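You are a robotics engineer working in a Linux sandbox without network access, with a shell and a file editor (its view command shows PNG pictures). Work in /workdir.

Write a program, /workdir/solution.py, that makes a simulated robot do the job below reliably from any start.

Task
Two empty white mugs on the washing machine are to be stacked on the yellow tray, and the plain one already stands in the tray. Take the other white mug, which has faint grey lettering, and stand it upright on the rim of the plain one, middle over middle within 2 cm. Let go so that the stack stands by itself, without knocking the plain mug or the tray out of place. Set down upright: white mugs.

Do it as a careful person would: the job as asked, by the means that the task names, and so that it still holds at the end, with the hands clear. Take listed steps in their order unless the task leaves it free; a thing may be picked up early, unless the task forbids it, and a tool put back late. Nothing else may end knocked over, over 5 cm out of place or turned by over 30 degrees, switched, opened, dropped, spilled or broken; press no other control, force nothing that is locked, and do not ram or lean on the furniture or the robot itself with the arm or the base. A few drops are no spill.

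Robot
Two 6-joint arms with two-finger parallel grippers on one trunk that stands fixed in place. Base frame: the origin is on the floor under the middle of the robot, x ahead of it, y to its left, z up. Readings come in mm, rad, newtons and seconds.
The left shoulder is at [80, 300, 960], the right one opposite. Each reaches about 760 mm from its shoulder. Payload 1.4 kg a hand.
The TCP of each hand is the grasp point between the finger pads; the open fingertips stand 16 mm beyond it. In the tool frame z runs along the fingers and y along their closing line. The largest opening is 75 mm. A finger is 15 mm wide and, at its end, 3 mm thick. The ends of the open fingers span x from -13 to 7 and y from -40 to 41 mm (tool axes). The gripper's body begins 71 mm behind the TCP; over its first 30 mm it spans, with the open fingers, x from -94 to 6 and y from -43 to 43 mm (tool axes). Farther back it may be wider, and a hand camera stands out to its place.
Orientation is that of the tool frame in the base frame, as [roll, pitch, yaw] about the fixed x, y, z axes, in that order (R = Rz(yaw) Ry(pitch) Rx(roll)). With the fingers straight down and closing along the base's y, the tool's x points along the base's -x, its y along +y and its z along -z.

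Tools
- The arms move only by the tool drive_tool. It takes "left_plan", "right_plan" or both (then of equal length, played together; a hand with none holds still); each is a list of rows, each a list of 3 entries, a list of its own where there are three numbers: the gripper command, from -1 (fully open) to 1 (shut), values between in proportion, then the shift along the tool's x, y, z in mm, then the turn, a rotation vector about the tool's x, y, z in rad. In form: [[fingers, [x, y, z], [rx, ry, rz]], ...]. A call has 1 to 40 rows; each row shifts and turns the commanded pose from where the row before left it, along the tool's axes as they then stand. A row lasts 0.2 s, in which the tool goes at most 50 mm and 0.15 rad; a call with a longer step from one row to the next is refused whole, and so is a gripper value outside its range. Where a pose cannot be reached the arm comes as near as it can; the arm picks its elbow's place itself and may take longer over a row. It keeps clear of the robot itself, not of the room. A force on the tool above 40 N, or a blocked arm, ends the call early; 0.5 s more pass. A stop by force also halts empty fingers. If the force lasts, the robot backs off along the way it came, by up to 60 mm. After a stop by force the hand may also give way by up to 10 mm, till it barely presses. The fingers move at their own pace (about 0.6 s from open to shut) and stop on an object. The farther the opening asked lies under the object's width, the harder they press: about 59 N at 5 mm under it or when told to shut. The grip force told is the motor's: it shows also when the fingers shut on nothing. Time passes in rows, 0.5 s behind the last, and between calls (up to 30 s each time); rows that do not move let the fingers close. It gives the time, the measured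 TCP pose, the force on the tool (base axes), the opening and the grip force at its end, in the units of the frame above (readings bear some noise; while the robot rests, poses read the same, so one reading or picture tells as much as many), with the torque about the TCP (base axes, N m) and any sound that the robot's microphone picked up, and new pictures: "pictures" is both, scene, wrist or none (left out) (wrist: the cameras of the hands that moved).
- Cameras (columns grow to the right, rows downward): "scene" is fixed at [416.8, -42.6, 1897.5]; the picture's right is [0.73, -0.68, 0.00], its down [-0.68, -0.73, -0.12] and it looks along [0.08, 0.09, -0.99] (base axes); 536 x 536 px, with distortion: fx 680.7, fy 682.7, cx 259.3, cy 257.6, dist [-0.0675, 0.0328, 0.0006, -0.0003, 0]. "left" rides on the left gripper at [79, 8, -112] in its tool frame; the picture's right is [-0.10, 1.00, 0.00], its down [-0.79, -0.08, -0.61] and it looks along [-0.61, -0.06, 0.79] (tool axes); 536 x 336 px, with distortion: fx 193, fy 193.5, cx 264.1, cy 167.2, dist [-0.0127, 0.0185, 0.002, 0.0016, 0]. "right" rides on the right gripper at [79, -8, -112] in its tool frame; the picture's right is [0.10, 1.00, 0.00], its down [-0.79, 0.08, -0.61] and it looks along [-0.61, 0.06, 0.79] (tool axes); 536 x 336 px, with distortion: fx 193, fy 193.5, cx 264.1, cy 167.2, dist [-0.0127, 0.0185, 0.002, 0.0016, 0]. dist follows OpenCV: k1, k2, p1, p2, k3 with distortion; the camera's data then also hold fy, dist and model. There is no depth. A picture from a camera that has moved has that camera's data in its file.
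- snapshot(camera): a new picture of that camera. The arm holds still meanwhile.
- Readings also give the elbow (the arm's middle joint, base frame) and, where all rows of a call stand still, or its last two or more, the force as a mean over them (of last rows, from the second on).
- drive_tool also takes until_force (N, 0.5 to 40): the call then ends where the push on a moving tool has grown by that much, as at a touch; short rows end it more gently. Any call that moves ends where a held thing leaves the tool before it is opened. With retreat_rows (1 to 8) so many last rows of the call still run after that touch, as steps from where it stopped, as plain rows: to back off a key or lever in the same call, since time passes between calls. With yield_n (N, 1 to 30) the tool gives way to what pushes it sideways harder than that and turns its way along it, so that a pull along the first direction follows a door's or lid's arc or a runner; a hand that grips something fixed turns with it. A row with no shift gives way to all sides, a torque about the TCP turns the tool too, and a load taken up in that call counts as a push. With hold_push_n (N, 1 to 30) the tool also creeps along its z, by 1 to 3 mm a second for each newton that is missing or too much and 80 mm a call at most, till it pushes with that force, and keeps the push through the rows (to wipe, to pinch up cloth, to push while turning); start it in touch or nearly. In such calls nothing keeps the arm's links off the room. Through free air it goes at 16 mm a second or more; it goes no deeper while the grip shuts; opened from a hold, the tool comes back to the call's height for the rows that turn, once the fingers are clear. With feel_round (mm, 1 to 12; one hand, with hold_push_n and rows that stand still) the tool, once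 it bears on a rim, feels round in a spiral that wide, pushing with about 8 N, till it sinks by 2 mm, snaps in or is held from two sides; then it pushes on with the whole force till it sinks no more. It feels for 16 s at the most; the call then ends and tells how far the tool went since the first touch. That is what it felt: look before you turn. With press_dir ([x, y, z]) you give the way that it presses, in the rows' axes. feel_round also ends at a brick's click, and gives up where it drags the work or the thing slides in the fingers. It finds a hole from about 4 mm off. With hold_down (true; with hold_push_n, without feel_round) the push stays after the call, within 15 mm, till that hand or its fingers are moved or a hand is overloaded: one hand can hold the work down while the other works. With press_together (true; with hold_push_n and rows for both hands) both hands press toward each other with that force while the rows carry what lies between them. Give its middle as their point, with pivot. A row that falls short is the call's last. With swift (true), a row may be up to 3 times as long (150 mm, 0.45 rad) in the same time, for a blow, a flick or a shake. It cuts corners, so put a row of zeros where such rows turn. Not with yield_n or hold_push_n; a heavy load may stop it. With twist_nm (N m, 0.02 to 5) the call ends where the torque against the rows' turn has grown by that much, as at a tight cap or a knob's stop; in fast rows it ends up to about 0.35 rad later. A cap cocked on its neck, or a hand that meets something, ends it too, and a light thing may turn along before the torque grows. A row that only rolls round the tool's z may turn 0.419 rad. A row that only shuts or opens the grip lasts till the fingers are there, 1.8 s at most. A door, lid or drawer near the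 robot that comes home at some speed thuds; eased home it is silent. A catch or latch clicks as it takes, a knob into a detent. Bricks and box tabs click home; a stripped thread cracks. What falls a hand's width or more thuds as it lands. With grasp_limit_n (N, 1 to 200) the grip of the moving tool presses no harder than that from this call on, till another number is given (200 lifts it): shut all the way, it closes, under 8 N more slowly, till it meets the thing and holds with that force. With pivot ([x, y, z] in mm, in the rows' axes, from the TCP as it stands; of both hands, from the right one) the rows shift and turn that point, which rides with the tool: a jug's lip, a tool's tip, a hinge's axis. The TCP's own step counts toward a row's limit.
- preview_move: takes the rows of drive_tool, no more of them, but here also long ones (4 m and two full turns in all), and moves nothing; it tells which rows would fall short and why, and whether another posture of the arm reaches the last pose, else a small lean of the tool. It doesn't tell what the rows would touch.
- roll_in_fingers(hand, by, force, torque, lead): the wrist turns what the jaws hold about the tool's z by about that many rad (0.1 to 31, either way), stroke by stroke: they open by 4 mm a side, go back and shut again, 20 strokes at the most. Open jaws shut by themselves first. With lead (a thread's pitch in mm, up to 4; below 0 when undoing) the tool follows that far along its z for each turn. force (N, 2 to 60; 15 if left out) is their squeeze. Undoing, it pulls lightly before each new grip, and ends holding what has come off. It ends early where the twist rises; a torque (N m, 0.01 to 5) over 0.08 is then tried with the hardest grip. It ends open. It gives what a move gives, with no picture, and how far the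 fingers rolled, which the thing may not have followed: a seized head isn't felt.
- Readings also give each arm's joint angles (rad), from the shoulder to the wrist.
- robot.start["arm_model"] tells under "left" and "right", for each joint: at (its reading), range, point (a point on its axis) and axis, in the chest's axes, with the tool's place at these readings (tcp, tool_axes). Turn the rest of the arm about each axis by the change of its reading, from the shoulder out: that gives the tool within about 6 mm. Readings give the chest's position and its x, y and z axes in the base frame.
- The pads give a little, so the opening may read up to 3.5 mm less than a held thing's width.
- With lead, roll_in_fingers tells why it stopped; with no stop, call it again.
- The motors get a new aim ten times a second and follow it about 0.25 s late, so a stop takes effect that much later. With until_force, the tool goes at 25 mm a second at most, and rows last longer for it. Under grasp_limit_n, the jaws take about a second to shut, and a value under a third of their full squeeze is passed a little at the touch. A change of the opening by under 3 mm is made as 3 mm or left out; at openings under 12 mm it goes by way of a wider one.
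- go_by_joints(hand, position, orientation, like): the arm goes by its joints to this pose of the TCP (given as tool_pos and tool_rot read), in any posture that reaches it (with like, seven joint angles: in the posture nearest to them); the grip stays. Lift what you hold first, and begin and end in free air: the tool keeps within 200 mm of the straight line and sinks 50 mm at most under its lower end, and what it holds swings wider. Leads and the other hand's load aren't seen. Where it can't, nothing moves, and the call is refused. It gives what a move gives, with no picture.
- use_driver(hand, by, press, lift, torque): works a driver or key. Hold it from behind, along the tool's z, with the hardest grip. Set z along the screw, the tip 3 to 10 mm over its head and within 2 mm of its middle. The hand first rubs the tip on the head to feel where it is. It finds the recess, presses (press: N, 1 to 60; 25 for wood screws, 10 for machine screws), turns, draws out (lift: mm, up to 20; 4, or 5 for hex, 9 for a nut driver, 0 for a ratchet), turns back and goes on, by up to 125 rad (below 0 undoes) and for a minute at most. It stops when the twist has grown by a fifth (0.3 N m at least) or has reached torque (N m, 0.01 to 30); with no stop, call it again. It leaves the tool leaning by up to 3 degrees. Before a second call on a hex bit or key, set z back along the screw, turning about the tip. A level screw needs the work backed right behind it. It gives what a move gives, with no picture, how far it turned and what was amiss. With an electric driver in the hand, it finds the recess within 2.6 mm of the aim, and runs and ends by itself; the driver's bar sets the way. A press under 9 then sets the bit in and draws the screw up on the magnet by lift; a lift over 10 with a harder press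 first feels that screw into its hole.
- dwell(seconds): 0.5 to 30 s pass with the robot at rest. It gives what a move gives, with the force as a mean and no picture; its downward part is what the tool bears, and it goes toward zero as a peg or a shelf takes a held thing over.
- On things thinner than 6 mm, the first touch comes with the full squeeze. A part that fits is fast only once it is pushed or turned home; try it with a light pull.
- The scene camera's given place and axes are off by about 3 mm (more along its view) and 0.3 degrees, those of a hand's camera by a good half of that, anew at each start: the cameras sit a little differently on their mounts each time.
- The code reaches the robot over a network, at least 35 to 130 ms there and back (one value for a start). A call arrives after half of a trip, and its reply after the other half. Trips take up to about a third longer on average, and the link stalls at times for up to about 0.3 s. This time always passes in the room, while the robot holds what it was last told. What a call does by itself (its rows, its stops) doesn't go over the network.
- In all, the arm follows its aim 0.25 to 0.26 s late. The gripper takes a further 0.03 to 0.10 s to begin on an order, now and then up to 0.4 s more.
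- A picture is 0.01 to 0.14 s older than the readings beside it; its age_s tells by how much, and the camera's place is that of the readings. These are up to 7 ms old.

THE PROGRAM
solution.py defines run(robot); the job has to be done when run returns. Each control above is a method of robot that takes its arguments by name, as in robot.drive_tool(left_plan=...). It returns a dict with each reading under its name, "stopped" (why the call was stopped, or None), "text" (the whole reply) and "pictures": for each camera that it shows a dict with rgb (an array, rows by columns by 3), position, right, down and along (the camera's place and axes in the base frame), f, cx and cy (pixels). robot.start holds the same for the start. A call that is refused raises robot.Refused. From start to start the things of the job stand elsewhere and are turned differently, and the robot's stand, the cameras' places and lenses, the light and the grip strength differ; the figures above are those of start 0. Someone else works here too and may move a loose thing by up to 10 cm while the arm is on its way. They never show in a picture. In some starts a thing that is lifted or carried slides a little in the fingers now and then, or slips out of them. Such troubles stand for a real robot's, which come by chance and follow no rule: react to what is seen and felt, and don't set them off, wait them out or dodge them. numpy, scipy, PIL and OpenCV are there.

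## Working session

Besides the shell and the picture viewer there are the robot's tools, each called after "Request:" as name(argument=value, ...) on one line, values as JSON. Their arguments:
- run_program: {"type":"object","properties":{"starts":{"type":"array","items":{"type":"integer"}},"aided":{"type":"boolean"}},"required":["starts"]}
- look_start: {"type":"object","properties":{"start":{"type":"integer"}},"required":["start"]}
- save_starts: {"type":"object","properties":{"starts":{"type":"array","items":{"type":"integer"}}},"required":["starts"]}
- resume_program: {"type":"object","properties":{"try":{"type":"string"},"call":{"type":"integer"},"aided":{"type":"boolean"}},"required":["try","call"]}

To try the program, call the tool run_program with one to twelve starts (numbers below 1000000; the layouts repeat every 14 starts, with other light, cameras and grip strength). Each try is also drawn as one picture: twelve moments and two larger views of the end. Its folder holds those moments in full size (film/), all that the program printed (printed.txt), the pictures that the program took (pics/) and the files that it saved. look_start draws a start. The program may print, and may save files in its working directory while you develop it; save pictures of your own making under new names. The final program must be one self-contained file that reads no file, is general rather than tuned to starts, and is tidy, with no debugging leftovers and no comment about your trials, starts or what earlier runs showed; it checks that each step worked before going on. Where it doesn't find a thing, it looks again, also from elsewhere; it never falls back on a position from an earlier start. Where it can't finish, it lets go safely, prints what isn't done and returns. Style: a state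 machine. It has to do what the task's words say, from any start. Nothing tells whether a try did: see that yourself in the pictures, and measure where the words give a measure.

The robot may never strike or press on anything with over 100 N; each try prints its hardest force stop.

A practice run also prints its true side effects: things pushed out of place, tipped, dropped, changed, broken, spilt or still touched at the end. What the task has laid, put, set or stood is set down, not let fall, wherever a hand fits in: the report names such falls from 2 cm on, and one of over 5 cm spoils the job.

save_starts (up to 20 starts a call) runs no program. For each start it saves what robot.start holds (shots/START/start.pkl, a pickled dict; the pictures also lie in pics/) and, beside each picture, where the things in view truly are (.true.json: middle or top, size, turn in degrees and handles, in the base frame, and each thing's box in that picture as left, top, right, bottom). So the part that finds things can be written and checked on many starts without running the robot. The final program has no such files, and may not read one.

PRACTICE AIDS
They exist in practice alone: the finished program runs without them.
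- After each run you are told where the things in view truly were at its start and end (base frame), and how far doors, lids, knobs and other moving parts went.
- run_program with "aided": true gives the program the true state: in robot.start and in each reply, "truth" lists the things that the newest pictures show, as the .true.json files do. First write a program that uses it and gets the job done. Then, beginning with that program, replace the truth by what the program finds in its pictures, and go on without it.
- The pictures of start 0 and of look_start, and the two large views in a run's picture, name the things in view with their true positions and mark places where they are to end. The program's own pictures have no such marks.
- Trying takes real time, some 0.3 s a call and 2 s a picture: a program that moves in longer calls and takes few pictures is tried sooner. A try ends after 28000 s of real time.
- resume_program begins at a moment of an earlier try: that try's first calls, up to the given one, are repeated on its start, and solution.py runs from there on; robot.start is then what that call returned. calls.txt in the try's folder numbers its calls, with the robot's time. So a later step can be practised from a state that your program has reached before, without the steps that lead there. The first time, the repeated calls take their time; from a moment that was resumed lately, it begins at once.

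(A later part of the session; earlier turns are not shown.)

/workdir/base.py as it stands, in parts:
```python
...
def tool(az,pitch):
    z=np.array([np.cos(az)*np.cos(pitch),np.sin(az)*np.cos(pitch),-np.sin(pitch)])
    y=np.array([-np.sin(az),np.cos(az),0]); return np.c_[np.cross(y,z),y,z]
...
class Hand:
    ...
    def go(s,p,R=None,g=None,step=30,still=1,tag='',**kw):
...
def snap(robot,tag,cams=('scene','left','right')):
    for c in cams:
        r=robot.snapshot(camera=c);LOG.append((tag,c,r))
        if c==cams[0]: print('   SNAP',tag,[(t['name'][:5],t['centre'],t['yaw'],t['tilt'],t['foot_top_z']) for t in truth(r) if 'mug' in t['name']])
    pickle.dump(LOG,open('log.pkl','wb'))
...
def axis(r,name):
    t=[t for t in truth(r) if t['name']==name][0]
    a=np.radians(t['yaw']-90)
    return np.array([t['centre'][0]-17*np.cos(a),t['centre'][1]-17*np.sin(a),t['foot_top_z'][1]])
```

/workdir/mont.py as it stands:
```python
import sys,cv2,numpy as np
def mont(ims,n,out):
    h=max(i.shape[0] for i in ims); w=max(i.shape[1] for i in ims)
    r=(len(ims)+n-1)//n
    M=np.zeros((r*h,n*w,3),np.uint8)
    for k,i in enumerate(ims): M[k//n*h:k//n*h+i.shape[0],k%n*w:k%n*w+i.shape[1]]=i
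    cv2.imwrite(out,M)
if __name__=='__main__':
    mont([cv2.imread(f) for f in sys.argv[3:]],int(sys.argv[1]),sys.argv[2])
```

```bash
cd /workdir; ls runs/002_start12 runs/002_start12/pics | head -30; grep -v '^left_\|^right_\|^chest' runs/002_start12/printed.txt | cut -c1-220 | head -24
cat > show.py <<'E'
import sys,pickle,cv2,numpy as np
from mont import mont
L=pickle.load(open(sys.argv[1]+'/log.pkl','rb'));tags=sys.argv[2].split(',')
ims=[]
for t in tags:
    for tag,c,r in L:
        if tag==t:
            im=r['pictures'][c]['rgb'][:,:,::-1].copy()
            im=im[60:396] if c=='scene' else im[::-1,::-1].copy()
            cv2.putText(im,tag+' '+c,(5,20),0,.6,(0,255,0),2);ims.append(im)
mont(ims,3,'m1.png')
E
python3 show.py runs/002_start12 pre,shut,high,over2,away
```

```text
runs/002_start12:
calls.txt
film
film.png
log.pkl
pics
printed.txt
solution.py

runs/002_start12/pics:
000_left.json
000_left.png
000_right.json
000_right.png
000_scene.json
000_scene.png
007_scene.json
007_scene.png
008_left.json
008_left.png
009_right.json
009_right.png
011_scene.json
011_scene.png
012_left.json
012_left.png
013_right.json
013_right.png
015_scene.json
015_scene.png
<class 'list'>
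 left t 1.4 cmd [397.1 299.9 965.2] err [-1.2 -0.8 -5.6] rot [-0.1  0.9  0. ] F [0.0, 0.8, -2.1] w 75.1 0.1 None
 left t 3.7 cmd [ 430.  220. 1060.] err [ 0.5  2.2 -0.5] rot [0.  0.6 0.7] F [4.8, -0.4, 1.9] w 75.1 0.0 None
t: 3.7
left joints allow a turn about the tool's z of: [1.92, -2.094]
 left t 4.7 cmd [ 430.  220. 1060.] err [ 0.6  2.2 -0.6] rot [0.  0.7 0.6] F [3.5, 0.0, 2.7] w 75.1 0.0 None
 left t 5.8 cmd [ 430.  220. 1060.] err [ 0.5  2.2 -0.6] rot [0.  0.7 0.6] F [2.2, -0.2, 1.5] w 75.1 0.0 None
 left t 8.2 cmd [ 478.3   11.1 1035. ] err [0.6 2.1 0.7] rot [-0.2 -0.2  0.4] F [-3.9, 2.3, -0.8] w 75.1 0.0 None
   SNAP above [('wrapp', [508.0, -48.0, 898.0], 90.0, 0, [850.0, 947.0]), ('plain', [517.0, 130.0, 902.0], 90.0, 0, [854.0, 951.0])]
 left t 9.9 cmd [501.6  -7.8 985. ] err [1.3 2.8 7.4] rot [-0.5 -0.7  0.4] F [0.2, 0.2, 2.1] w 44.9 0.0 None
   SNAP pre [('wrapp', [508.0, -48.0, 898.0], 90.0, 0, [850.0, 947.0]), ('plain', [517.0, 130.0, 902.0], 90.0, 0, [854.0, 951.0])]
 left t 12.4 cmd [516.  -23.1 927.6] err [0.7 1.2 8.2] rot [-0.6 -0.7 -0.2] F [-1.7, 1.3, 1.4] w 44.9 0.0 None
   SNAP at [('wrapp', [508.0, -48.0, 898.0], 90.0, 0, [850.0, 947.0]), ('plain', [517.0, 130.0, 902.0], 90.0, 0, [854.0, 951.0])]
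 left t 14.7 cmd [516.  -23.1 927.6] err [0.6 0.8 8.1] rot [-0.6 -0.8 -0.2] F [-0.4, 0.8, 1.4] w 6.5 60.0 None
   SNAP shut [('wrapp', [509.0, -48.0, 899.0], 91.0, 0, [850.0, 947.0]), ('plain', [517.0, 130.0, 902.0], 90.0, 0, [854.0, 951.0])]
 left t 16.6 cmd [516.  -23.1 957.6] err [ -8.7   7.4 -13.7] rot [ 1.6  2.4 -0.2] F [-6.7, 4.0, -3.5] w 6.5 60.3 None
   SNAP lift [('wrapp', [497.0, -39.0, 905.0], 91.0, 4, [852.0, 959.0]), ('plain', [517.0, 130.0, 902.0], 90.0, 0, [854.0, 951.0])]
 left t 19.2 cmd [ 516.   -23.1 1067.6] err [ -6.3   6.6 -13.1] rot [ 1.7  2.3 -0.2] F [-5.8, 4.4, -6.4] w 6.5 59.7 None
   SNAP high [('wrapp', [500.0, -42.0, 1016.0], 91.0, 4, [963.0, 1069.0]), ('plain', [517.0, 130.0, 902.0], 90.0, 0, [854.0, 951.0])]
 left t 22.5 cmd [ 516.5  164.4 1071. ] err [ -6.3   4.1 -23.2] rot [1.9 4.1 0.3] F [5.7, -2.3, -0.8] w 6.5 60.0 None
 right t 24.0 cmd [ 393.9 -300.3  964.7] err [-2.2  0.1 -6. ] rot [-0.   0.9 -0. ] F [-0.1, -0.5, -2.1] w 75.1 0.0 None
 right t 26.8 cmd [ 432.7  -24.8 1011. ] err [-2.4  0.5  4.6] rot [ 0.5 -0.  -0.1] F [0.5, -0.9, 1.7] w 0.0 46.0 None
   SNAP over [('wrapp', [506.0, 142.0, 1010.0], 109.0, 5, [955.0, 1065.0]), ('plain', [517.0, 130.0, 902.0], 90.0, 0, [854.0, 951.0])]
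 left t 28.7 cmd [ 526.6  157.9 1061. ] err [-10.1   6.2 -16.8] rot [1.7 3.6 0.1] F [-7.1, 3.8, -6.8] w 6.5 60.2 None
```

View /workdir/m1.png

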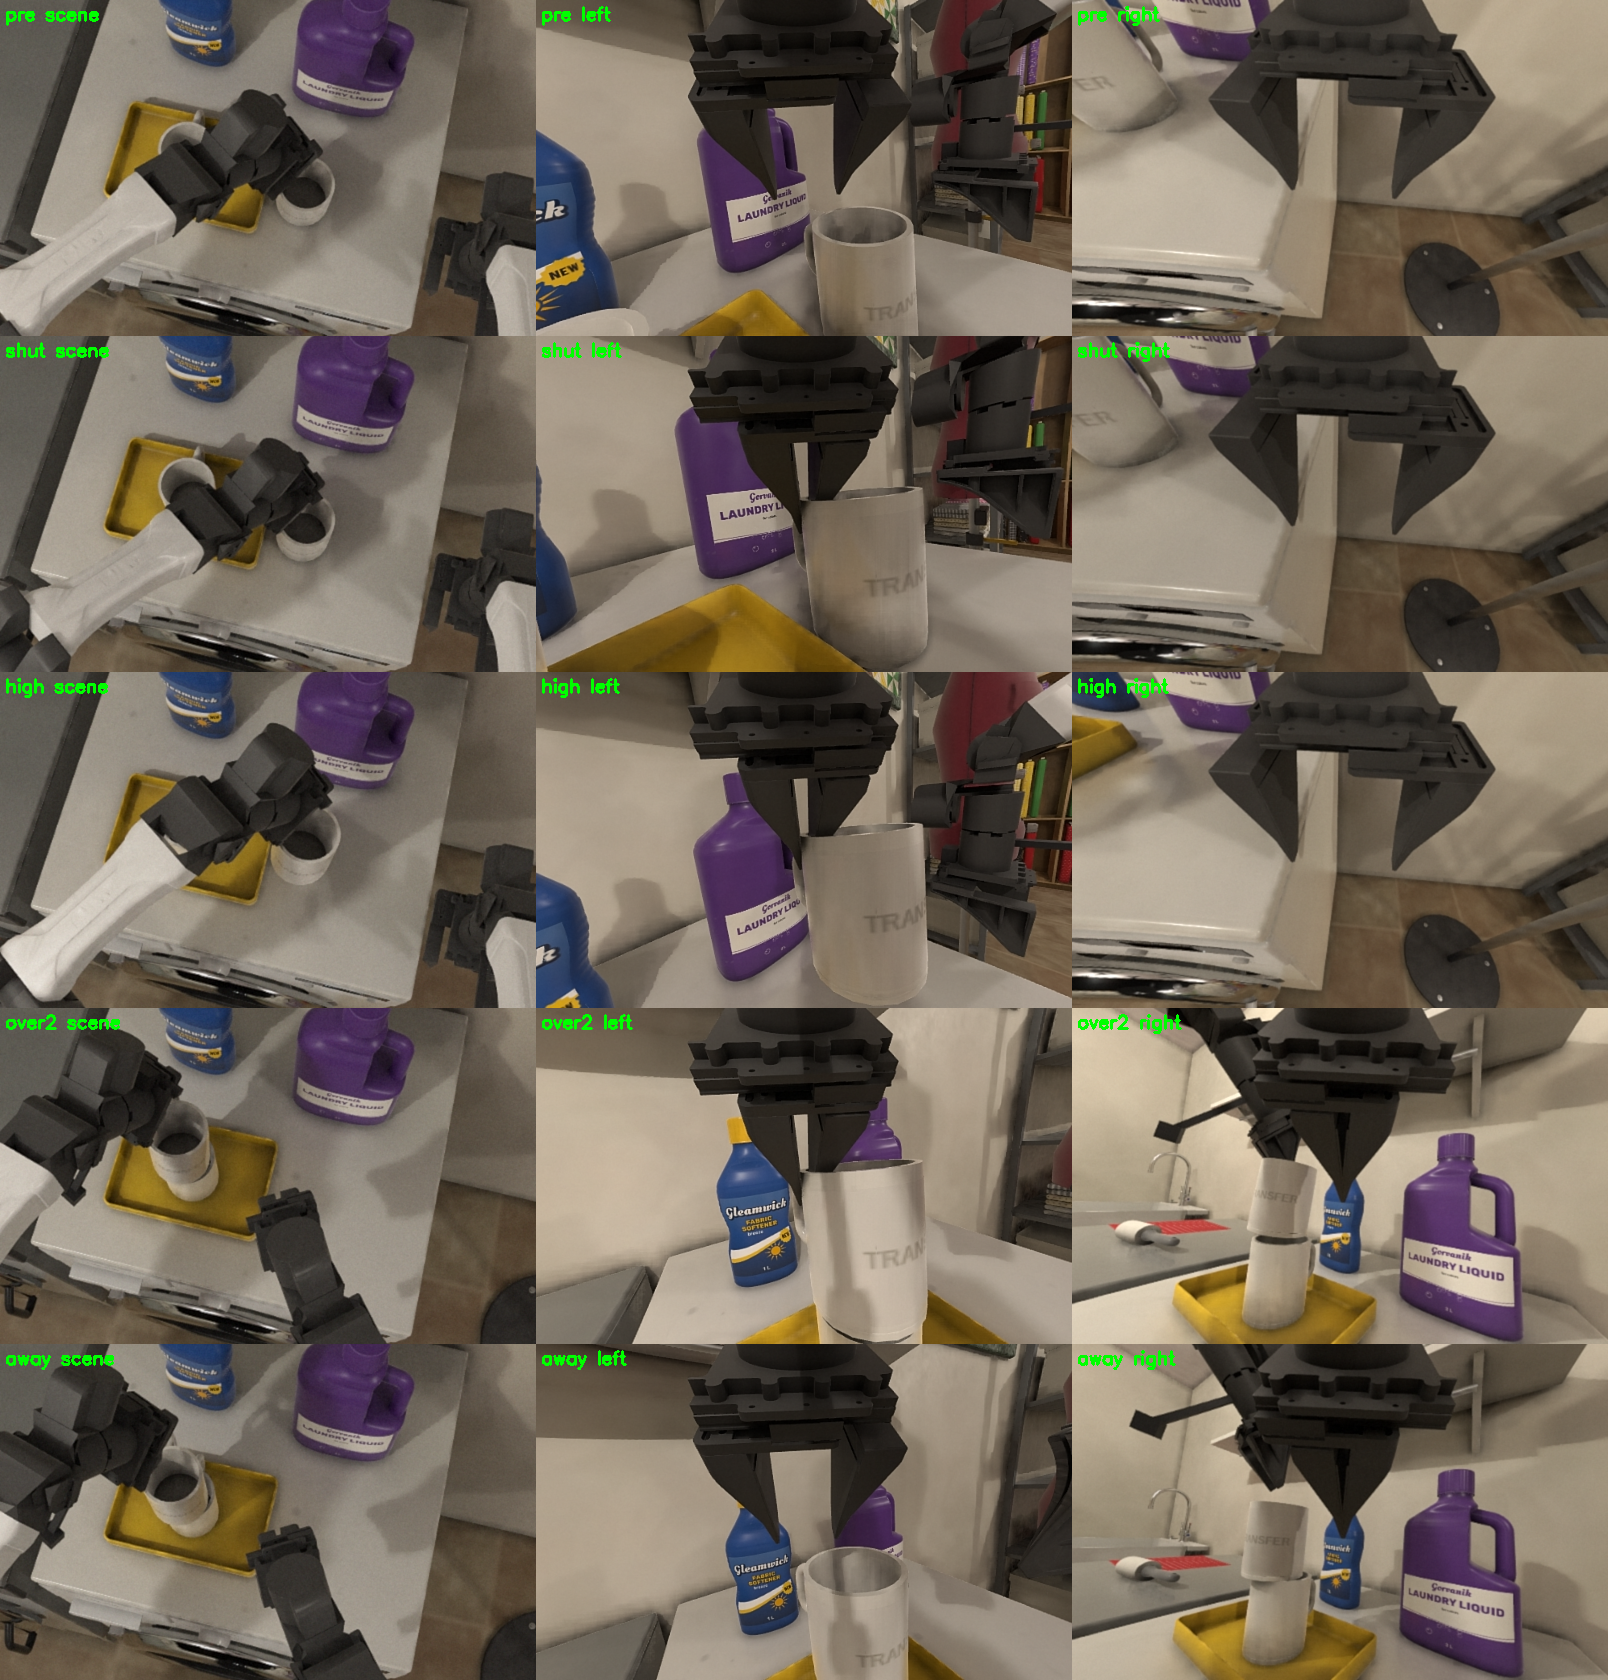

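View /workdir/runs/002_start12/film.png

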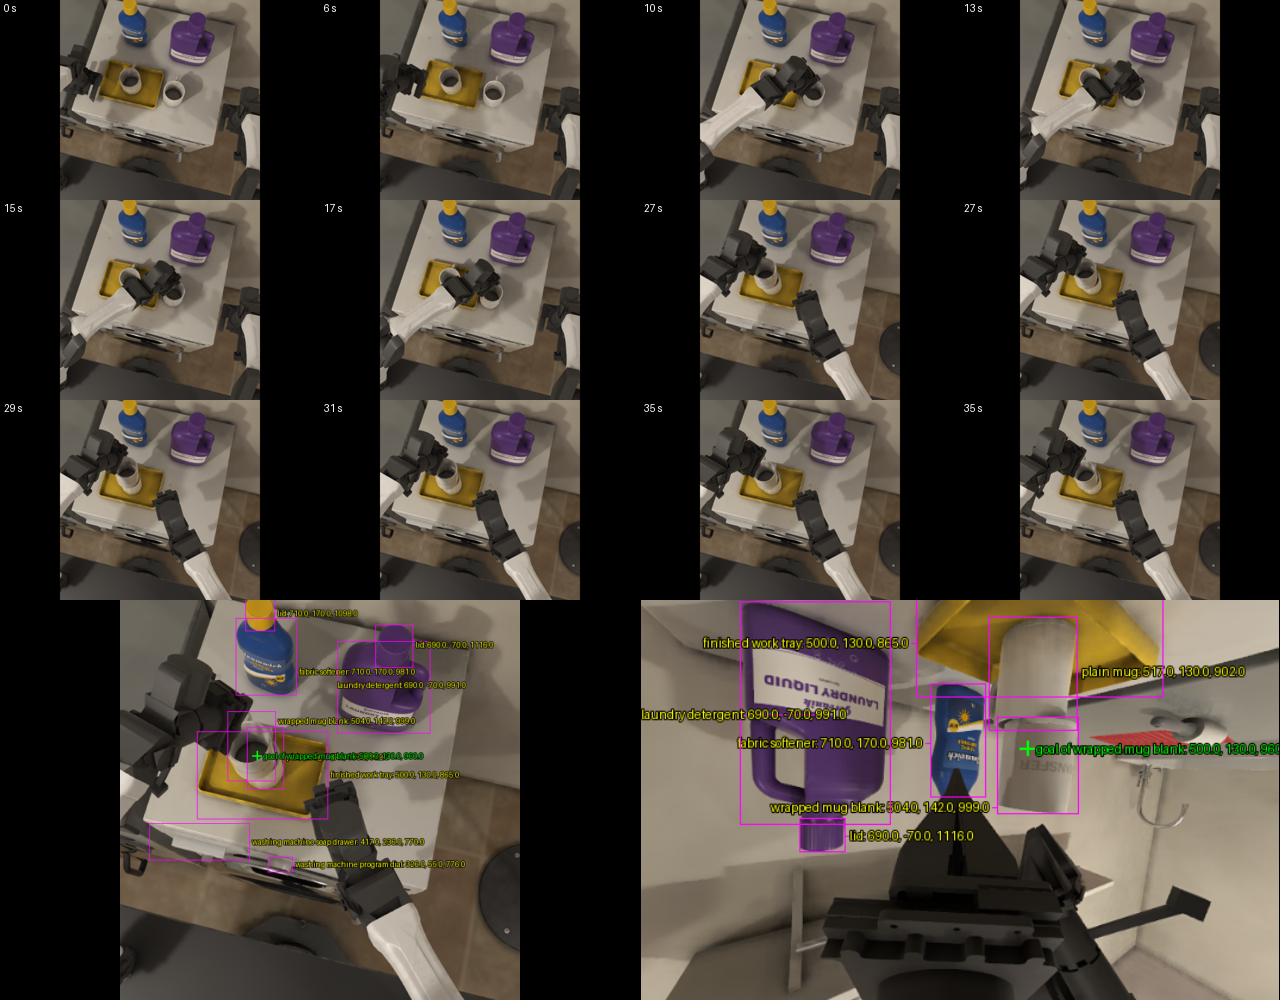

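```bash
cd /workdir; python3 - <<E
import pickle,cv2,numpy as np
from mont import mont
L=pickle.load(open('runs/002_start12/log.pkl','rb'))
D={(t,c):r['pictures'][c]['rgb'][:,:,::-1] for t,c,r in L}
def cr(k,x,y,w,h,z): 
    im=D[k][::-1,::-1]
    return cv2.resize(im[y:y+h,x:x+w],None,fx=z,fy=z,interpolation=cv2.INTER_CUBIC)
mont([cr(('pre','left'),240,176,160,160,4),cr(('high','left'),220,120,200,216,3),cr(('away','right'),150,150,110,170,4)],3,'m1.png')
print(L[0][2].keys())
E
cat > e2.py <<'E'
def run(robot):
    m=axis(robot.start,'wrapped mug blank');p=axis(robot.start,'plain mug')
    L=Hand(robot,'left')
    Z=np.array([0,0,1.])
    al=np.radians(45)
    L.go(L.cp+[0,0,80])
    az=np.arctan2(m[1]-300,m[0]-60);R=tool(az,al)
    L.go([430,220,1060],tool(-0.3,al))
    print(robot.preview_move(left_plan=[[-1,[0,0,0],[0,0,0]]]))
    print(robot.preview_move(left_plan=[[-1,[0,0,10],[0,0,0]],[-1,[0,0,600],[0,0,0]]]))
    f=np.array([np.cos(az),np.sin(az),0])
    g=m+38*R[:,1]-15*Z+3*f
    def J(): print('      q',np.round(np.degrees(L.r['left_joint angles']),1))
    L.go(g+100*Z-50*f,R)
    L.go(g+50*Z-20*f,R,g=-0.2)
    e=L.p-L.cp
    L.go(g-e,R,step=12);J()
    L.go(L.cp,g=1,still=4);snap(robot,'shut',['left'])
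    for i in range(8):
        L.go(L.cp+8*Z,step=4,tag='up');J();snap(robot,'up',['left'])
    for i in range(10):
        L.go(L.cp-8*Z,step=4,tag='dn');J();snap(robot,'dn',['left'])
    L.go(L.cp,g=-0.1,still=3);J();snap(robot,'open',['left'])
    L.go(L.cp+60*Z-30*f,step=12);J()
E
cat base.py e2.py > solution.py
```

```text
dict_keys(['stopped', 'text', 'taken', 'truth', 'pictures'])
```

View /workdir/m1.png

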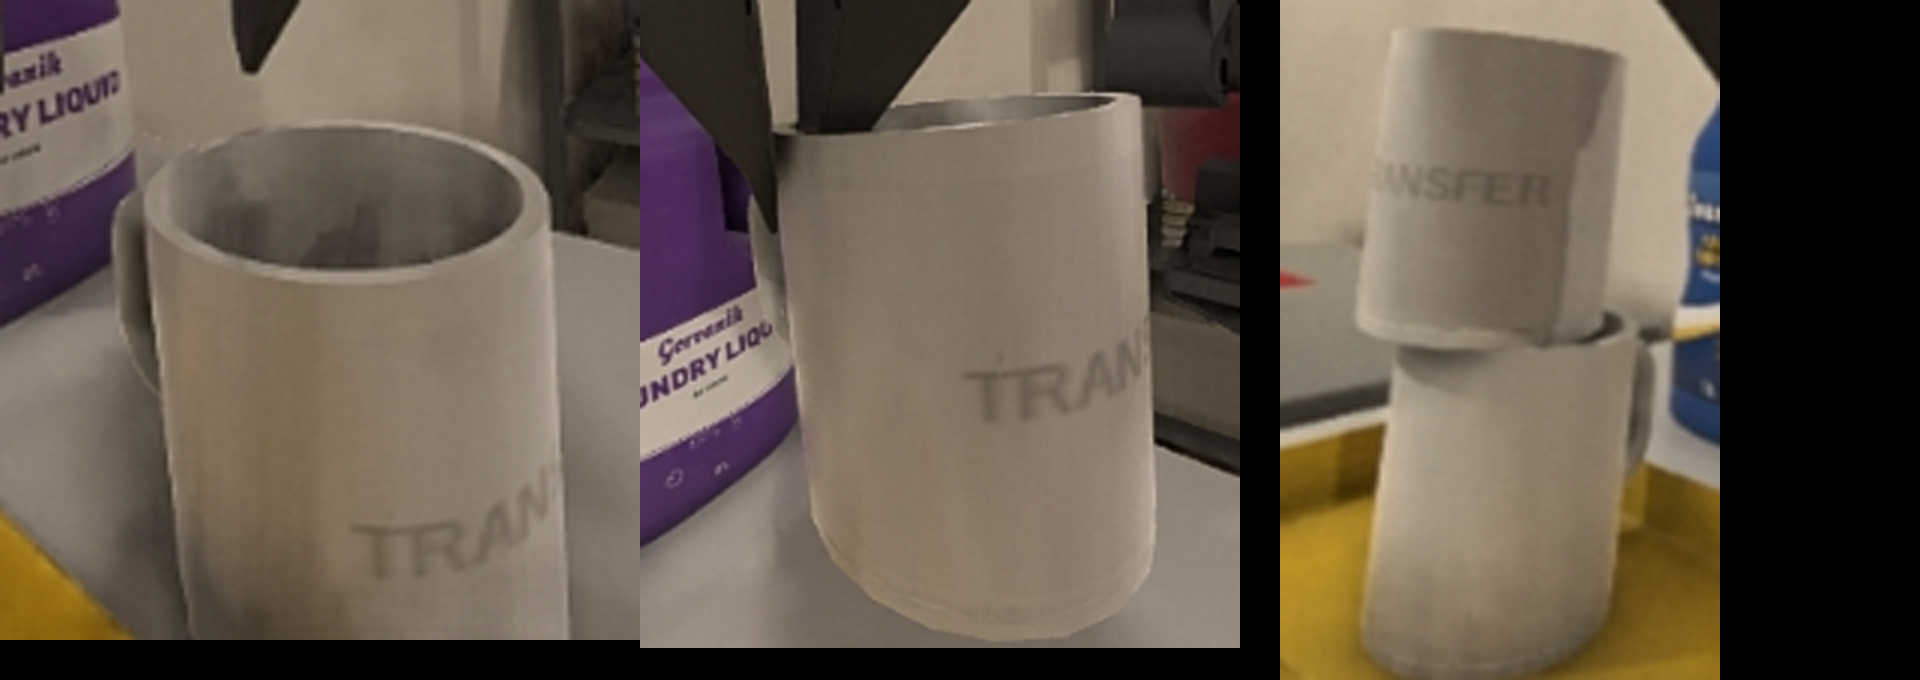

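Request:
run_program(starts=[3], aided=true)

```text
start 3: the program ran to its end; ended at 36 s after 48 calls; force stops 0; side effects: none; picture: runs/003_start3/film.png
truly, at the start (base frame, mm): wrapped mug blank middle [591.0, -67.0, 898.0], turned 90.0 degrees; plain mug middle [567.0, 130.0, 902.0], turned 90.0 degrees; washing machine soap drawer middle [467.0, 236.0, 770.0], slid to 0.0 (shut 0.0, open 200.0); washing machine start button middle [384.0, -205.0, 760.0], slid to -0.0 (shut 0.0, open 2.0); tumble dryer start button middle [364.0, 435.0, 760.0], slid to -0.0 (shut 0.0, open 2.0); finished work tray middle [550.0, 130.0, 865.0], turned -180.0 degrees; washing machine power button middle [384.0, -100.0, 760.0], slid to -0.0 (shut 0.0, open 2.0); washing machine program dial middle [376.0, 55.0, 776.0], turned to -0.0 degrees (shut 0.0, open 315.0); tumble dryer power button middle [364.0, 540.0, 760.0], slid to -0.0 (shut 0.0, open 2.0); lint roller middle [520.0, 600.0, 876.0], turned 100.0 degrees; fabric softener middle [760.0, 170.0, 981.0], turned -100.0 degrees; laundry detergent middle [740.0, -70.0, 991.0], turned -90.0 degrees; lid middle [760.0, 170.0, 1098.0], turned -100.0 degrees
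truly, at the end (base frame, mm): wrapped mug blank middle [520.0, -74.0, 898.0], turned 86.0 degrees; plain mug middle [567.0, 130.0, 902.0], turned 90.0 degrees; washing machine start button middle [384.0, -205.0, 760.0], slid to -0.0 (shut 0.0, open 2.0); finished work tray middle [550.0, 131.0, 865.0], turned -180.0 degrees; laundry detergent middle [740.0, -70.0, 991.0], turned -90.0 degrees; washing machine power button middle [384.0, -100.0, 760.0], slid to -0.0 (shut 0.0, open 2.0); washing machine program dial middle [376.0, 55.0, 776.0], turned to -0.0 degrees (shut 0.0, open 315.0); lid middle [740.0, -70.0, 1116.0], turned -90.0 degrees; fabric softener middle [760.0, 170.0, 981.0], turned -100.0 degrees; washing machine soap drawer middle [467.0, 236.0, 770.0], slid to 0.0 (shut 0.0, open 200.0); lid middle [760.0, 170.0, 1098.0], turned -100.0 degrees
truly, parts that move: washing machine soap drawer slides from 0 (shut) to 200 (open) mm: 0 at the start, 0 to 0 on the way, 0 at the end; washing machine start button slides from 0 (shut) to 2 (open) mm: -0 at the start, -0 to -0 on the way, -0 at the end; tumble dryer start button slides from 0 (shut) to 2 (open) mm: -0 at the start, -0 to -0 on the way, -0 at the end; washing machine power button slides from 0 (shut) to 2 (open) mm: -0 at the start, -0 to -0 on the way, -0 at the end; washing machine program dial turns from 0 (shut) to 315 (open) degrees: -0 at the start, -0 to -0 on the way, -0 at the end; tumble dryer power button slides from 0 (shut) to 2 (open) mm: -0 at the start, -0 to -0 on the way, -0 at the end
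4.5 cmd [598.7 -40.2 958.1] err [ -5.1   4.6 -31.7] rot [ 0.4  0.7 -0. ] F [9.5, -6.2, 1.8] w 0.0 37.9 None
      q [31.6 58.2  0.  38.7 39.  87.3 -2.8]
   SNAP dn [('wrapp', [520.0, -74.0, 898.0], 86.0, 0, [850.0, 947.0]), ('plain', [567.0, 130.0, 902.0], 90.0, 0, [854.0, 951.0])]
dn left t 25.8 cmd [598.7 -40.2 950.1] err [ -4.2   3.9 -31.7] rot [ 0.4  0.6 -0. ] F [8.0, -3.8, 1.0] w 0.0 38.2 None
      q [31.7 58.1  0.  40.8 36.9 87.3 -2.7]
   SNAP dn [('wrapp', [520.0, -74.0, 898.0], 86.0, 0, [850.0, 947.0]), ('plain', [567.0, 130.0, 902.0], 90.0, 0, [854.0, 951.0])]
dn left t 27.0 cmd [598.7 -40.2 942.1] err [ -4.6   3.8 -30.8] rot [ 0.4  0.6 -0. ] F [8.1, -4.4, -0.3] w 0.0 37.9 None
      q [31.7 57.7  0.  43.2 34.9 87.3 -2.7]
   SNAP dn [('wrapp', [520.0, -74.0, 898.0], 86.0, 0, [850.0, 947.0]), ('plain', [567.0, 130.0, 902.0], 90.0, 0, [854.0, 951.0])]
dn left t 28.2 cmd [598.7 -40.2 934.1] err [ -4.6   3.7 -31.7] rot [ 0.4  0.7 -0. ] F [7.0, -3.5, -0.1] w 0.0 37.9 None
      q [31.7 57.8  0.  44.9 33.2 87.3 -2.7]
   SNAP dn [('wrapp', [520.0, -74.0, 898.0], 86.0, 0, [850.0, 947.0]), ('plain', [567.0, 130.0, 902.0], 90.0, 0, [854.0, 951.0])]
dn left t 29.4 cmd [598.7 -40.2 926.1] err [ -4.4   3.6 -31.7] rot [ 0.4  0.6 -0. ] F [7.0, -4.0, 1.4] w 0.0 37.6 None
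      q [31.7 57.8  0.  46.8 31.2 87.3 -2.7]
   SNAP dn [('wrapp', [520.0, -74.0, 898.0], 86.0, 0, [850.0, 947.0]), ('plain', [567.0, 130.0, 902.0], 90.0, 0, [854.0, 951.0])]
dn left t 30.7 cmd [598.7 -40.2 918.1] err [ -4.6   3.3 -30.4] rot [0.3 0.5 0. ] F [6.8, -4.2, 0.6] w 0.0 37.8 None
      q [31.7 57.6  0.  48.7 29.4 87.3 -2.7]
   SNAP dn [('wrapp', [520.0, -74.0, 898.0], 86.0, 0, [850.0, 947.0]), ('plain', [567.0, 130.0, 902.0], 90.0, 0, [854.0, 951.0])]
dn left t 31.9 cmd [598.7 -40.2 910.1] err [ -4.7   3.1 -28.9] rot [0.3 0.4 0.1] F [4.1, -3.2, 0.4] w 0.0 37.9 None
      q [31.7 57.6  0.  50.3 27.7 87.3 -2.7]
   SNAP dn [('wrapp', [520.0, -74.0, 898.0], 86.0, 0, [850.0, 947.0]), ('plain', [567.0, 130.0, 902.0], 90.0, 0, [854.0, 951.0])]
 left t 33.7 cmd [598.7 -40.2 910.1] err [ -4.5   3.5 -28.5] rot [ 0.2  0.3 -0. ] F [3.7, -2.1, -0.1] w 40.9 0.0 None
      q [31.7 57.5  0.  50.3 27.6 87.2 -2.7]
   SNAP open [('wrapp', [520.0, -74.0, 898.0], 86.0, 0, [850.0, 947.0]), ('plain', [567.0, 130.0, 902.0], 90.0, 0, [854.0, 951.0])]
 left t 35.8 cmd [574.3 -22.8 970.1] err [ -2.2   0.9 -27.9] rot [-0.2 -0.2  0. ] F [6.5, -4.2, 0.1] w 40.9 0.0 None
      q [31.6 46.9  0.  56.3 31.5 87.2 -2.7]
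```

```bash
cd /workdir; cat runs/003*/printed.txt | sed "s/, ('plain.*//" | cut -c1-400 | awk '/SNAP/{sub(/.*wrapp/,"   mug");print;next}{print}' | head -24
```

```text
 left t 1.4 cmd [400.1 301.2 966.3] err [-0.2  0.  -5.7] rot [-0.1  0.8 -0. ] F [-0.3, -0.5, -1.2] w 75.0 0.1 None
 left t 3.6 cmd [ 430.  220. 1060.] err [-0.1  1.5 -2.3] rot [0.4 0.8 0.6] F [1.8, 1.0, 1.7] w 75.0 0.1 None
{'stopped': None, 'text': 'every row is in reach', 'every row is in reach': '', 'truth': [{'name': 'wrapped mug blank', 'centre': [591.0, -67.0, 898.0], 'size': [81.0, 115.0, 97.0], 'yaw': 90.0, 'tilt': 0, 'foot_top_z': [850.0, 947.0]}, {'name': 'plain mug', 'centre': [567.0, 130.0, 902.0], 'size': [81.0, 115.0, 97.0], 'yaw': 90.0, 'tilt': 0, 'foot_top_z': [854.0, 951.0]}, {'name': 'washing machin
{'stopped': None, 'text': 'left hand would fall short: row 2 (row 2: the arm is stretched; short by 189.0 mm and 0.0 rad; no clear posture reaches the last pose from here)', 'left hand would fall short': 'row 2 (row 2: the arm is stretched; short by 189.0 mm and 0.0 rad; no clear posture reaches the last pose from here)', 'truth': [{'name': 'wrapped mug blank', 'centre': [591.0, -67.0, 898.0], 'si
 left t 6.2 cmd [ 557.8   -8.8 1032. ] err [-0.3  3.4 -0.1] rot [-0.2 -0.3  0.5] F [-10.4, 6.4, -5.7] w 75.0 0.1 None
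 left t 7.4 cmd [582.2 -26.2 982. ] err [-0.1  2.4  5.9] rot [-0.4 -0.5  0.3] F [-6.6, 5.0, -1.9] w 45.1 0.1 None
 left t 9.1 cmd [598.7 -40.2 926.1] err [-0.1  2.8  5.4] rot [-0.2 -0.3  0. ] F [-5.4, 2.7, 0.2] w 45.1 0.0 None
      q [31.5 58.9  0.  36.9 39.  87.2 -2.8]
 left t 10.9 cmd [598.7 -40.2 926.1] err [1.2 1.8 6. ] rot [-0.4 -0.5  0. ] F [-7.4, 5.6, -2.5] w 0.0 38.0 None
   mug', [520.0, -74.0, 898.0], 86.0, 0, [850.0, 947.0])
up left t 12.1 cmd [598.7 -40.2 934.1] err [1.9 1.4 8. ] rot [-0.5 -0.9  0.1] F [-8.0, 4.1, -1.4] w 0.0 38.0 None
      q [31.6 59.9  0.  32.8 41.3 87.2 -2.8]
   mug', [520.0, -74.0, 898.0], 86.0, 0, [850.0, 947.0])
up left t 13.3 cmd [598.7 -40.2 942.1] err [1.4 1.6 5.9] rot [-0.4 -0.7  0.1] F [-7.3, 4.9, -2.5] w 0.0 38.1 None
      q [31.5 61.1  0.  28.9 44.3 87.2 -2.8]
   mug', [520.0, -74.0, 898.0], 86.0, 0, [850.0, 947.0])
up left t 14.5 cmd [598.7 -40.2 950.1] err [ 0.1  2.6 -0.5] rot [0.  0.  0.2] F [-7.4, 5.6, -2.0] w 0.0 37.8 None
      q [31.5 63.1  0.  24.2 47.8 87.2 -2.8]
   mug', [520.0, -74.0, 898.0], 86.0, 0, [850.0, 947.0])
up left t 15.8 cmd [598.7 -40.2 958.1] err [ -6.3   6.2 -18.5] rot [ 1.4  2.3 -0. ] F [-15.4, 10.4, -5.7] w 0.0 37.7 None
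      q [31.6 64.8  0.  21.8 51.3 87.2 -2.8]
   mug', [520.0, -74.0, 898.0], 86.0, 0, [850.0, 947.0])
up left t 16.6 cmd [598.7 -40.2 966.1] err [ -6.4   6.2 -26.6] rot [ 1.5  2.5 -0. ] F [-7.1, 6.0, -3.8] w 0.0 38.0 None
      q [31.6 65.8  0.  19.6 52.6 87.2 -2.8]
```

```bash
cd /workdir; sed -i '/preview_move/d' e2.py; cat >> base.py <<'E'
import builtins
_out=open('out.txt','w')
def print(*a,**k):
    builtins.print(*a,**k,file=_out,flush=True)
E
cat base.py e2.py > solution.py
```

```text
(no output)
```

Request:
run_program(starts=[12], aided=true)

```text
start 12: the program ran to its end; ended at 42 s after 46 calls; force stops 0; side effects: none; picture: runs/004_start12/film.png
truly, at the start (base frame, mm): wrapped mug blank middle [508.0, -48.0, 898.0], turned 90.0 degrees; plain mug middle [517.0, 130.0, 902.0], turned 90.0 degrees; washing machine soap drawer middle [417.0, 236.0, 770.0], slid to 0.0 (shut 0.0, open 200.0); washing machine start button middle [334.0, -205.0, 760.0], slid to -0.0 (shut 0.0, open 2.0); finished work tray middle [500.0, 130.0, 865.0], turned -180.0 degrees; tumble dryer start button middle [314.0, 435.0, 760.0], slid to -0.0 (shut 0.0, open 2.0); washing machine power button middle [334.0, -100.0, 760.0], slid to -0.0 (shut 0.0, open 2.0); washing machine program dial middle [326.0, 55.0, 776.0], turned to -0.0 degrees (shut 0.0, open 315.0); lint roller middle [470.0, 600.0, 876.0], turned 100.0 degrees; fabric softener middle [710.0, 170.0, 981.0], turned -100.0 degrees; laundry detergent middle [690.0, -70.0, 991.0], turned -90.0 degrees; lid middle [710.0, 170.0, 1098.0], turned -100.0 degrees; lid middle [690.0, -70.0, 1116.0], turned -90.0 degrees
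truly, at the end (base frame, mm): wrapped mug blank middle [508.0, -48.0, 898.0], turned 91.0 degrees; plain mug middle [517.0, 130.0, 902.0], turned 90.0 degrees; washing machine start button middle [334.0, -205.0, 760.0], slid to -0.0 (shut 0.0, open 2.0); finished work tray middle [500.0, 130.0, 865.0], turned -180.0 degrees; laundry detergent middle [690.0, -70.0, 991.0], turned -90.0 degrees; washing machine power button middle [334.0, -100.0, 760.0], slid to -0.0 (shut 0.0, open 2.0); washing machine program dial middle [326.0, 55.0, 776.0], turned to -0.0 degrees (shut 0.0, open 315.0); lid middle [690.0, -70.0, 1116.0], turned -90.0 degrees; fabric softener middle [710.0, 170.0, 981.0], turned -100.0 degrees; lid middle [710.0, 170.0, 1098.0], turned -100.0 degrees; washing machine soap drawer middle [417.0, 236.0, 770.0], slid to 0.0 (shut 0.0, open 200.0)
truly, parts that move: washing machine soap drawer slides from 0 (shut) to 200 (open) mm: 0 at the start, 0 to 0 on the way, 0 at the end; washing machine start button slides from 0 (shut) to 2 (open) mm: -0 at the start, -0 to -0 on the way, -0 at the end; tumble dryer start button slides from 0 (shut) to 2 (open) mm: -0 at the start, -0 to -0 on the way, -0 at the end; washing machine power button slides from 0 (shut) to 2 (open) mm: -0 at the start, -0 to -0 on the way, -0 at the end; washing machine program dial turns from 0 (shut) to 315 (open) degrees: -0 at the start, -0 to -0 on the way, -0 at the end
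```

```bash
cd /workdir; cat runs/004*/out.txt | sed "s/, ('plain.*//; s/left t [0-9.]* //; s/ None//" | awk '/SNAP/{sub(/.*wrapp/,"   mug");printf "%s",$0;next}/ q /{sub(/ +/," ");printf "%s",$0;next}{printf "\n%s",$0}' | tr -s ' '
```

```text
 cmd [397.1 299.9 965.2] err [-0.6 -0.7 -5.2] rot [-0.1 0.9 0. ] F [-0.9, 0.8, -2.4] w 75.1 0.1
 cmd [ 430. 220. 1060.] err [ 0.8 2.3 -1.1] rot [0.2 0.6 0.5] F [3.8, -1.1, 2.1] w 75.1 0.0
 cmd [ 478.3 11.1 1032. ] err [0.3 3.9 2.5] rot [-0.2 -0.3 0.6] F [-3.9, 2.9, -1.3] w 75.1 0.0
 cmd [501.6 -7.8 982. ] err [0.5 3.6 8.2] rot [-0.4 -0.4 0.3] F [-2.3, 1.3, 0.5] w 44.9 0.0
 cmd [516.8 -23.9 923.8] err [0.8 0.3 7.9] rot [-0.5 -0.4 -0.3] F [-0.1, 0.0, 1.9] w 44.9 0.2 q [34.5 35. 0. 79. 20.5 86.6 -3.2]
 cmd [516.8 -23.9 923.8] err [0.8 0.2 7.7] rot [-0.6 -0.3 -0.1] F [-0.7, 0.7, 2.0] w 6.8 59.7 mug', [509.0, -48.0, 899.0], 91.0, 0, [850.0, 947.0])
up cmd [516.8 -23.9 931.8] err [0.1 0.9 0.1] rot [-0.4 0. -0.2] F [-5.1, 4.0, -2.0] w 6.8 59.5 q [34.5 35.1 0. 78.5 21.2 86.5 -3. ] mug', [508.0, -47.0, 899.0], 91.0, 0, [850.0, 948.0])
up cmd [516.8 -23.9 939.8] err [-2.9 3. -6.7] rot [ 0.4 1. -0.1] F [-3.0, 2.7, -3.5] w 6.8 60.7 q [34.5 35.1 0. 77.7 23.3 86.6 -3. ] mug', [504.0, -45.0, 899.0], 91.0, 2, [849.0, 950.0])
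up cmd [516.8 -23.9 947.8] err [ -7.8 6.4 -13.1] rot [ 1.6 2.4 -0.1] F [-3.2, 2.2, -3.7] w 6.8 59.9 q [34.6 35.1 0. 76.3 26.6 86.9 -3.1] mug', [498.0, -40.0, 900.0], 91.0, 4, [847.0, 953.0])
up cmd [516.8 -23.9 955.8] err [ -9.4 7.5 -17.9] rot [ 2.1 2.9 -0. ] F [-4.1, 3.9, -4.4] w 6.8 60.1 q [34.6 35.1 0. 75.1 28.5 86.9 -3.1] mug', [496.0, -39.0, 903.0], 91.0, 4, [849.0, 957.0])
up cmd [516.8 -23.9 963.8] err [ -8.7 7.3 -18.1] rot [ 2.1 3. -0. ] F [-3.0, 3.3, -4.7] w 6.8 59.7 q [34.6 35.1 0. 73.3 30.3 86.9 -3.1] mug', [497.0, -39.0, 911.0], 91.0, 4, [857.0, 965.0])
up cmd [516.8 -23.9 971.8] err [ -9.5 8. -22. ] rot [2.4 3.3 0. ] F [-6.9, 4.9, -5.7] w 6.8 59.9 q [34.6 35.1 0. 72.2 31.8 87. -3.1] mug', [496.0, -39.0, 915.0], 91.0, 5, [861.0, 969.0])
up cmd [516.8 -23.9 979.8] err [ -8.5 7.7 -21.3] rot [ 2.3 3.2 -0. ] F [-5.4, 3.4, -5.5] w 6.8 60.5 q [34.5 35.1 0. 70.3 33.6 86.9 -3.2] mug', [497.0, -39.0, 924.0], 91.0, 5, [869.0, 978.0])
up cmd [516.8 -23.9 987.8] err [ -7.5 7. -19.3] rot [ 2.1 3. -0. ] F [-5.2, 4.5, -5.5] w 6.8 60.4 q [34.5 35.2 0. 68.1 35.6 86.9 -3.2] mug', [498.0, -40.0, 934.0], 91.0, 4, [880.0, 988.0])
dn cmd [516.8 -23.9 979.8] err [ -7.2 6.7 -14. ] rot [ 2. 2.9 -0.1] F [0.5, -1.0, -1.9] w 6.8 60.2 q [34.5 35.2 0. 68.8 34.6 86.9 -3.2] mug', [499.0, -40.0, 931.0], 91.0, 4, [877.0, 985.0])
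dn cmd [516.8 -23.9 971.8] err [ -8.5 6.9 -16. ] rot [ 2.2 3. -0.1] F [4.6, -2.6, 0.6] w 6.8 60.1 q [34.6 35.1 0. 71. 32.7 87. -3.1] mug', [497.0, -39.0, 921.0], 91.0, 5, [867.0, 975.0])
dn cmd [516.8 -23.9 963.8] err [ -8. 7.1 -14.7] rot [ 2.2 2.9 -0. ] F [2.1, -1.4, -0.9] w 6.8 59.8 q [34.6 35.1 0. 72.5 31. 87. -3.2] mug', [498.0, -40.0, 914.0], 91.0, 4, [861.0, 968.0])
dn cmd [516.8 -23.9 955.8] err [ -8.1 7. -12.9] rot [2.1 2.8 0. ] F [0.4, -0.8, -1.3] w 6.8 59.7 q [34.6 35.2 0. 74. 29.4 87. -3.2] mug', [498.0, -40.0, 908.0], 91.0, 4, [855.0, 962.0])
dn cmd [516.8 -23.9 947.8] err [ -8.7 7.4 -12.4] rot [ 2. 2.7 -0. ] F [0.6, -0.9, -1.1] w 6.8 59.5 q [34.6 35.2 0. 75.8 27.6 87. -3.2] mug', [497.0, -39.0, 901.0], 91.0, 4, [847.0, 954.0])
dn cmd [516.8 -23.9 939.8] err [-5.6 5.1 -5.6] rot [ 1.4 1.8 -0.1] F [1.9, -0.5, 0.6] w 6.8 60.3 q [34.6 35.2 0. 76.6 25.6 87. -3.2] mug', [501.0, -42.0, 900.0], 91.0, 3, [848.0, 952.0])
dn cmd [516.8 -23.9 931.8] err [-2.7 2.9 1.4] rot [ 0.6 0.8 -0. ] F [1.6, -0.5, 0.5] w 6.8 60.5 q [34.6 35.2 0. 77.4 23.6 87. -3.1] mug', [504.0, -45.0, 899.0], 91.0, 2, [849.0, 950.0])
dn cmd [516.8 -23.9 923.8] err [0.9 0.2 7.9] rot [-0.3 -0.3 -0.1] F [1.7, -0.5, 2.0] w 6.8 60.3 q [34.6 35.2 0. 78.5 21. 86.8 -3.1] mug', [508.0, -48.0, 899.0], 91.0, 0, [850.0, 947.0])
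dn cmd [516.8 -23.9 915.8] err [ 1.4 -0. 15.4] rot [-0.5 -0.5 -0.1] F [3.6, -2.4, 6.9] w 6.5 60.2 q [34.5 35.2 0. 78.9 20.4 86.8 -3.1] mug', [509.0, -49.0, 899.0], 91.0, 0, [850.0, 947.0])
dn cmd [516.8 -23.9 907.8] err [ 0.7 -0.2 23.2] rot [-0.7 -0.8 -0.1] F [3.1, -1.5, 10.4] w 6.5 59.9 q [34.6 34.8 0. 79.6 19.6 86.8 -3.1] mug', [509.0, -49.0, 899.0], 91.0, 0, [850.0, 948.0])
 cmd [516.8 -23.9 907.8] err [ 0.9 0.5 24.4] rot [-0.7 -0.7 -0.1] F [-0.9, 0.3, -0.3] w 41.5 0.0 q [34.5 34.7 0. 79.5 19.8 86.7 -3.1] mug', [509.0, -49.0, 898.0], 91.0, 0, [850.0, 947.0])
 cmd [493.4 -5. 967.8] err [ 1.3 -0.8 -4.8] rot [ 0. 0.4 -0. ] F [3.9, -3.3, 0.4] w 41.5 0.0 q [34.4 27.9 0. 82.4 25.1 86.7 -3.1]
```

```bash
cd /workdir; grep -v SNAP runs/003*/printed.txt | grep '^up' | cut -c1-330; sed -n 12,24p runs/003*/calls.txt | cut -c1-250
```

```text
up left t 12.1 cmd [598.7 -40.2 934.1] err [1.9 1.4 8. ] rot [-0.5 -0.9  0.1] F [-8.0, 4.1, -1.4] w 0.0 38.0 None
up left t 13.3 cmd [598.7 -40.2 942.1] err [1.4 1.6 5.9] rot [-0.4 -0.7  0.1] F [-7.3, 4.9, -2.5] w 0.0 38.1 None
up left t 14.5 cmd [598.7 -40.2 950.1] err [ 0.1  2.6 -0.5] rot [0.  0.  0.2] F [-7.4, 5.6, -2.0] w 0.0 37.8 None
up left t 15.8 cmd [598.7 -40.2 958.1] err [ -6.3   6.2 -18.5] rot [ 1.4  2.3 -0. ] F [-15.4, 10.4, -5.7] w 0.0 37.7 None
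up left t 16.6 cmd [598.7 -40.2 966.1] err [ -6.4   6.2 -26.6] rot [ 1.5  2.5 -0. ] F [-7.1, 6.0, -3.8] w 0.0 38.0 None
up left t 17.6 cmd [598.7 -40.2 974.1] err [ -6.6   6.3 -34.4] rot [ 1.5  2.5 -0. ] F [-10.0, 6.5, -5.4] w 0.0 37.7 None
up left t 18.8 cmd [598.7 -40.2 982.1] err [-10.    8.6 -48.9] rot [2.4 3.8 0.1] F [-1.5, 1.6, -4.1] w 0.0 38.0 None
up left t 19.6 cmd [598.7 -40.2 990.1] err [ -4.5   4.9 -41.9] rot [ 0.9  1.6 -0. ] F [3.8, -2.6, -2.6] w 0.0 37.8 None
12 13.3 s drive_tool
13 13.3 s snapshot
14 14.5 s drive_tool
15 14.6 s snapshot
16 15.8 s drive_tool
17 15.8 s snapshot
18 16.6 s drive_tool
19 16.6 s snapshot
20 17.6 s drive_tool
21 17.6 s snapshot
22 18.8 s drive_tool
23 18.9 s snapshot
24 19.6 s drive_tool
```

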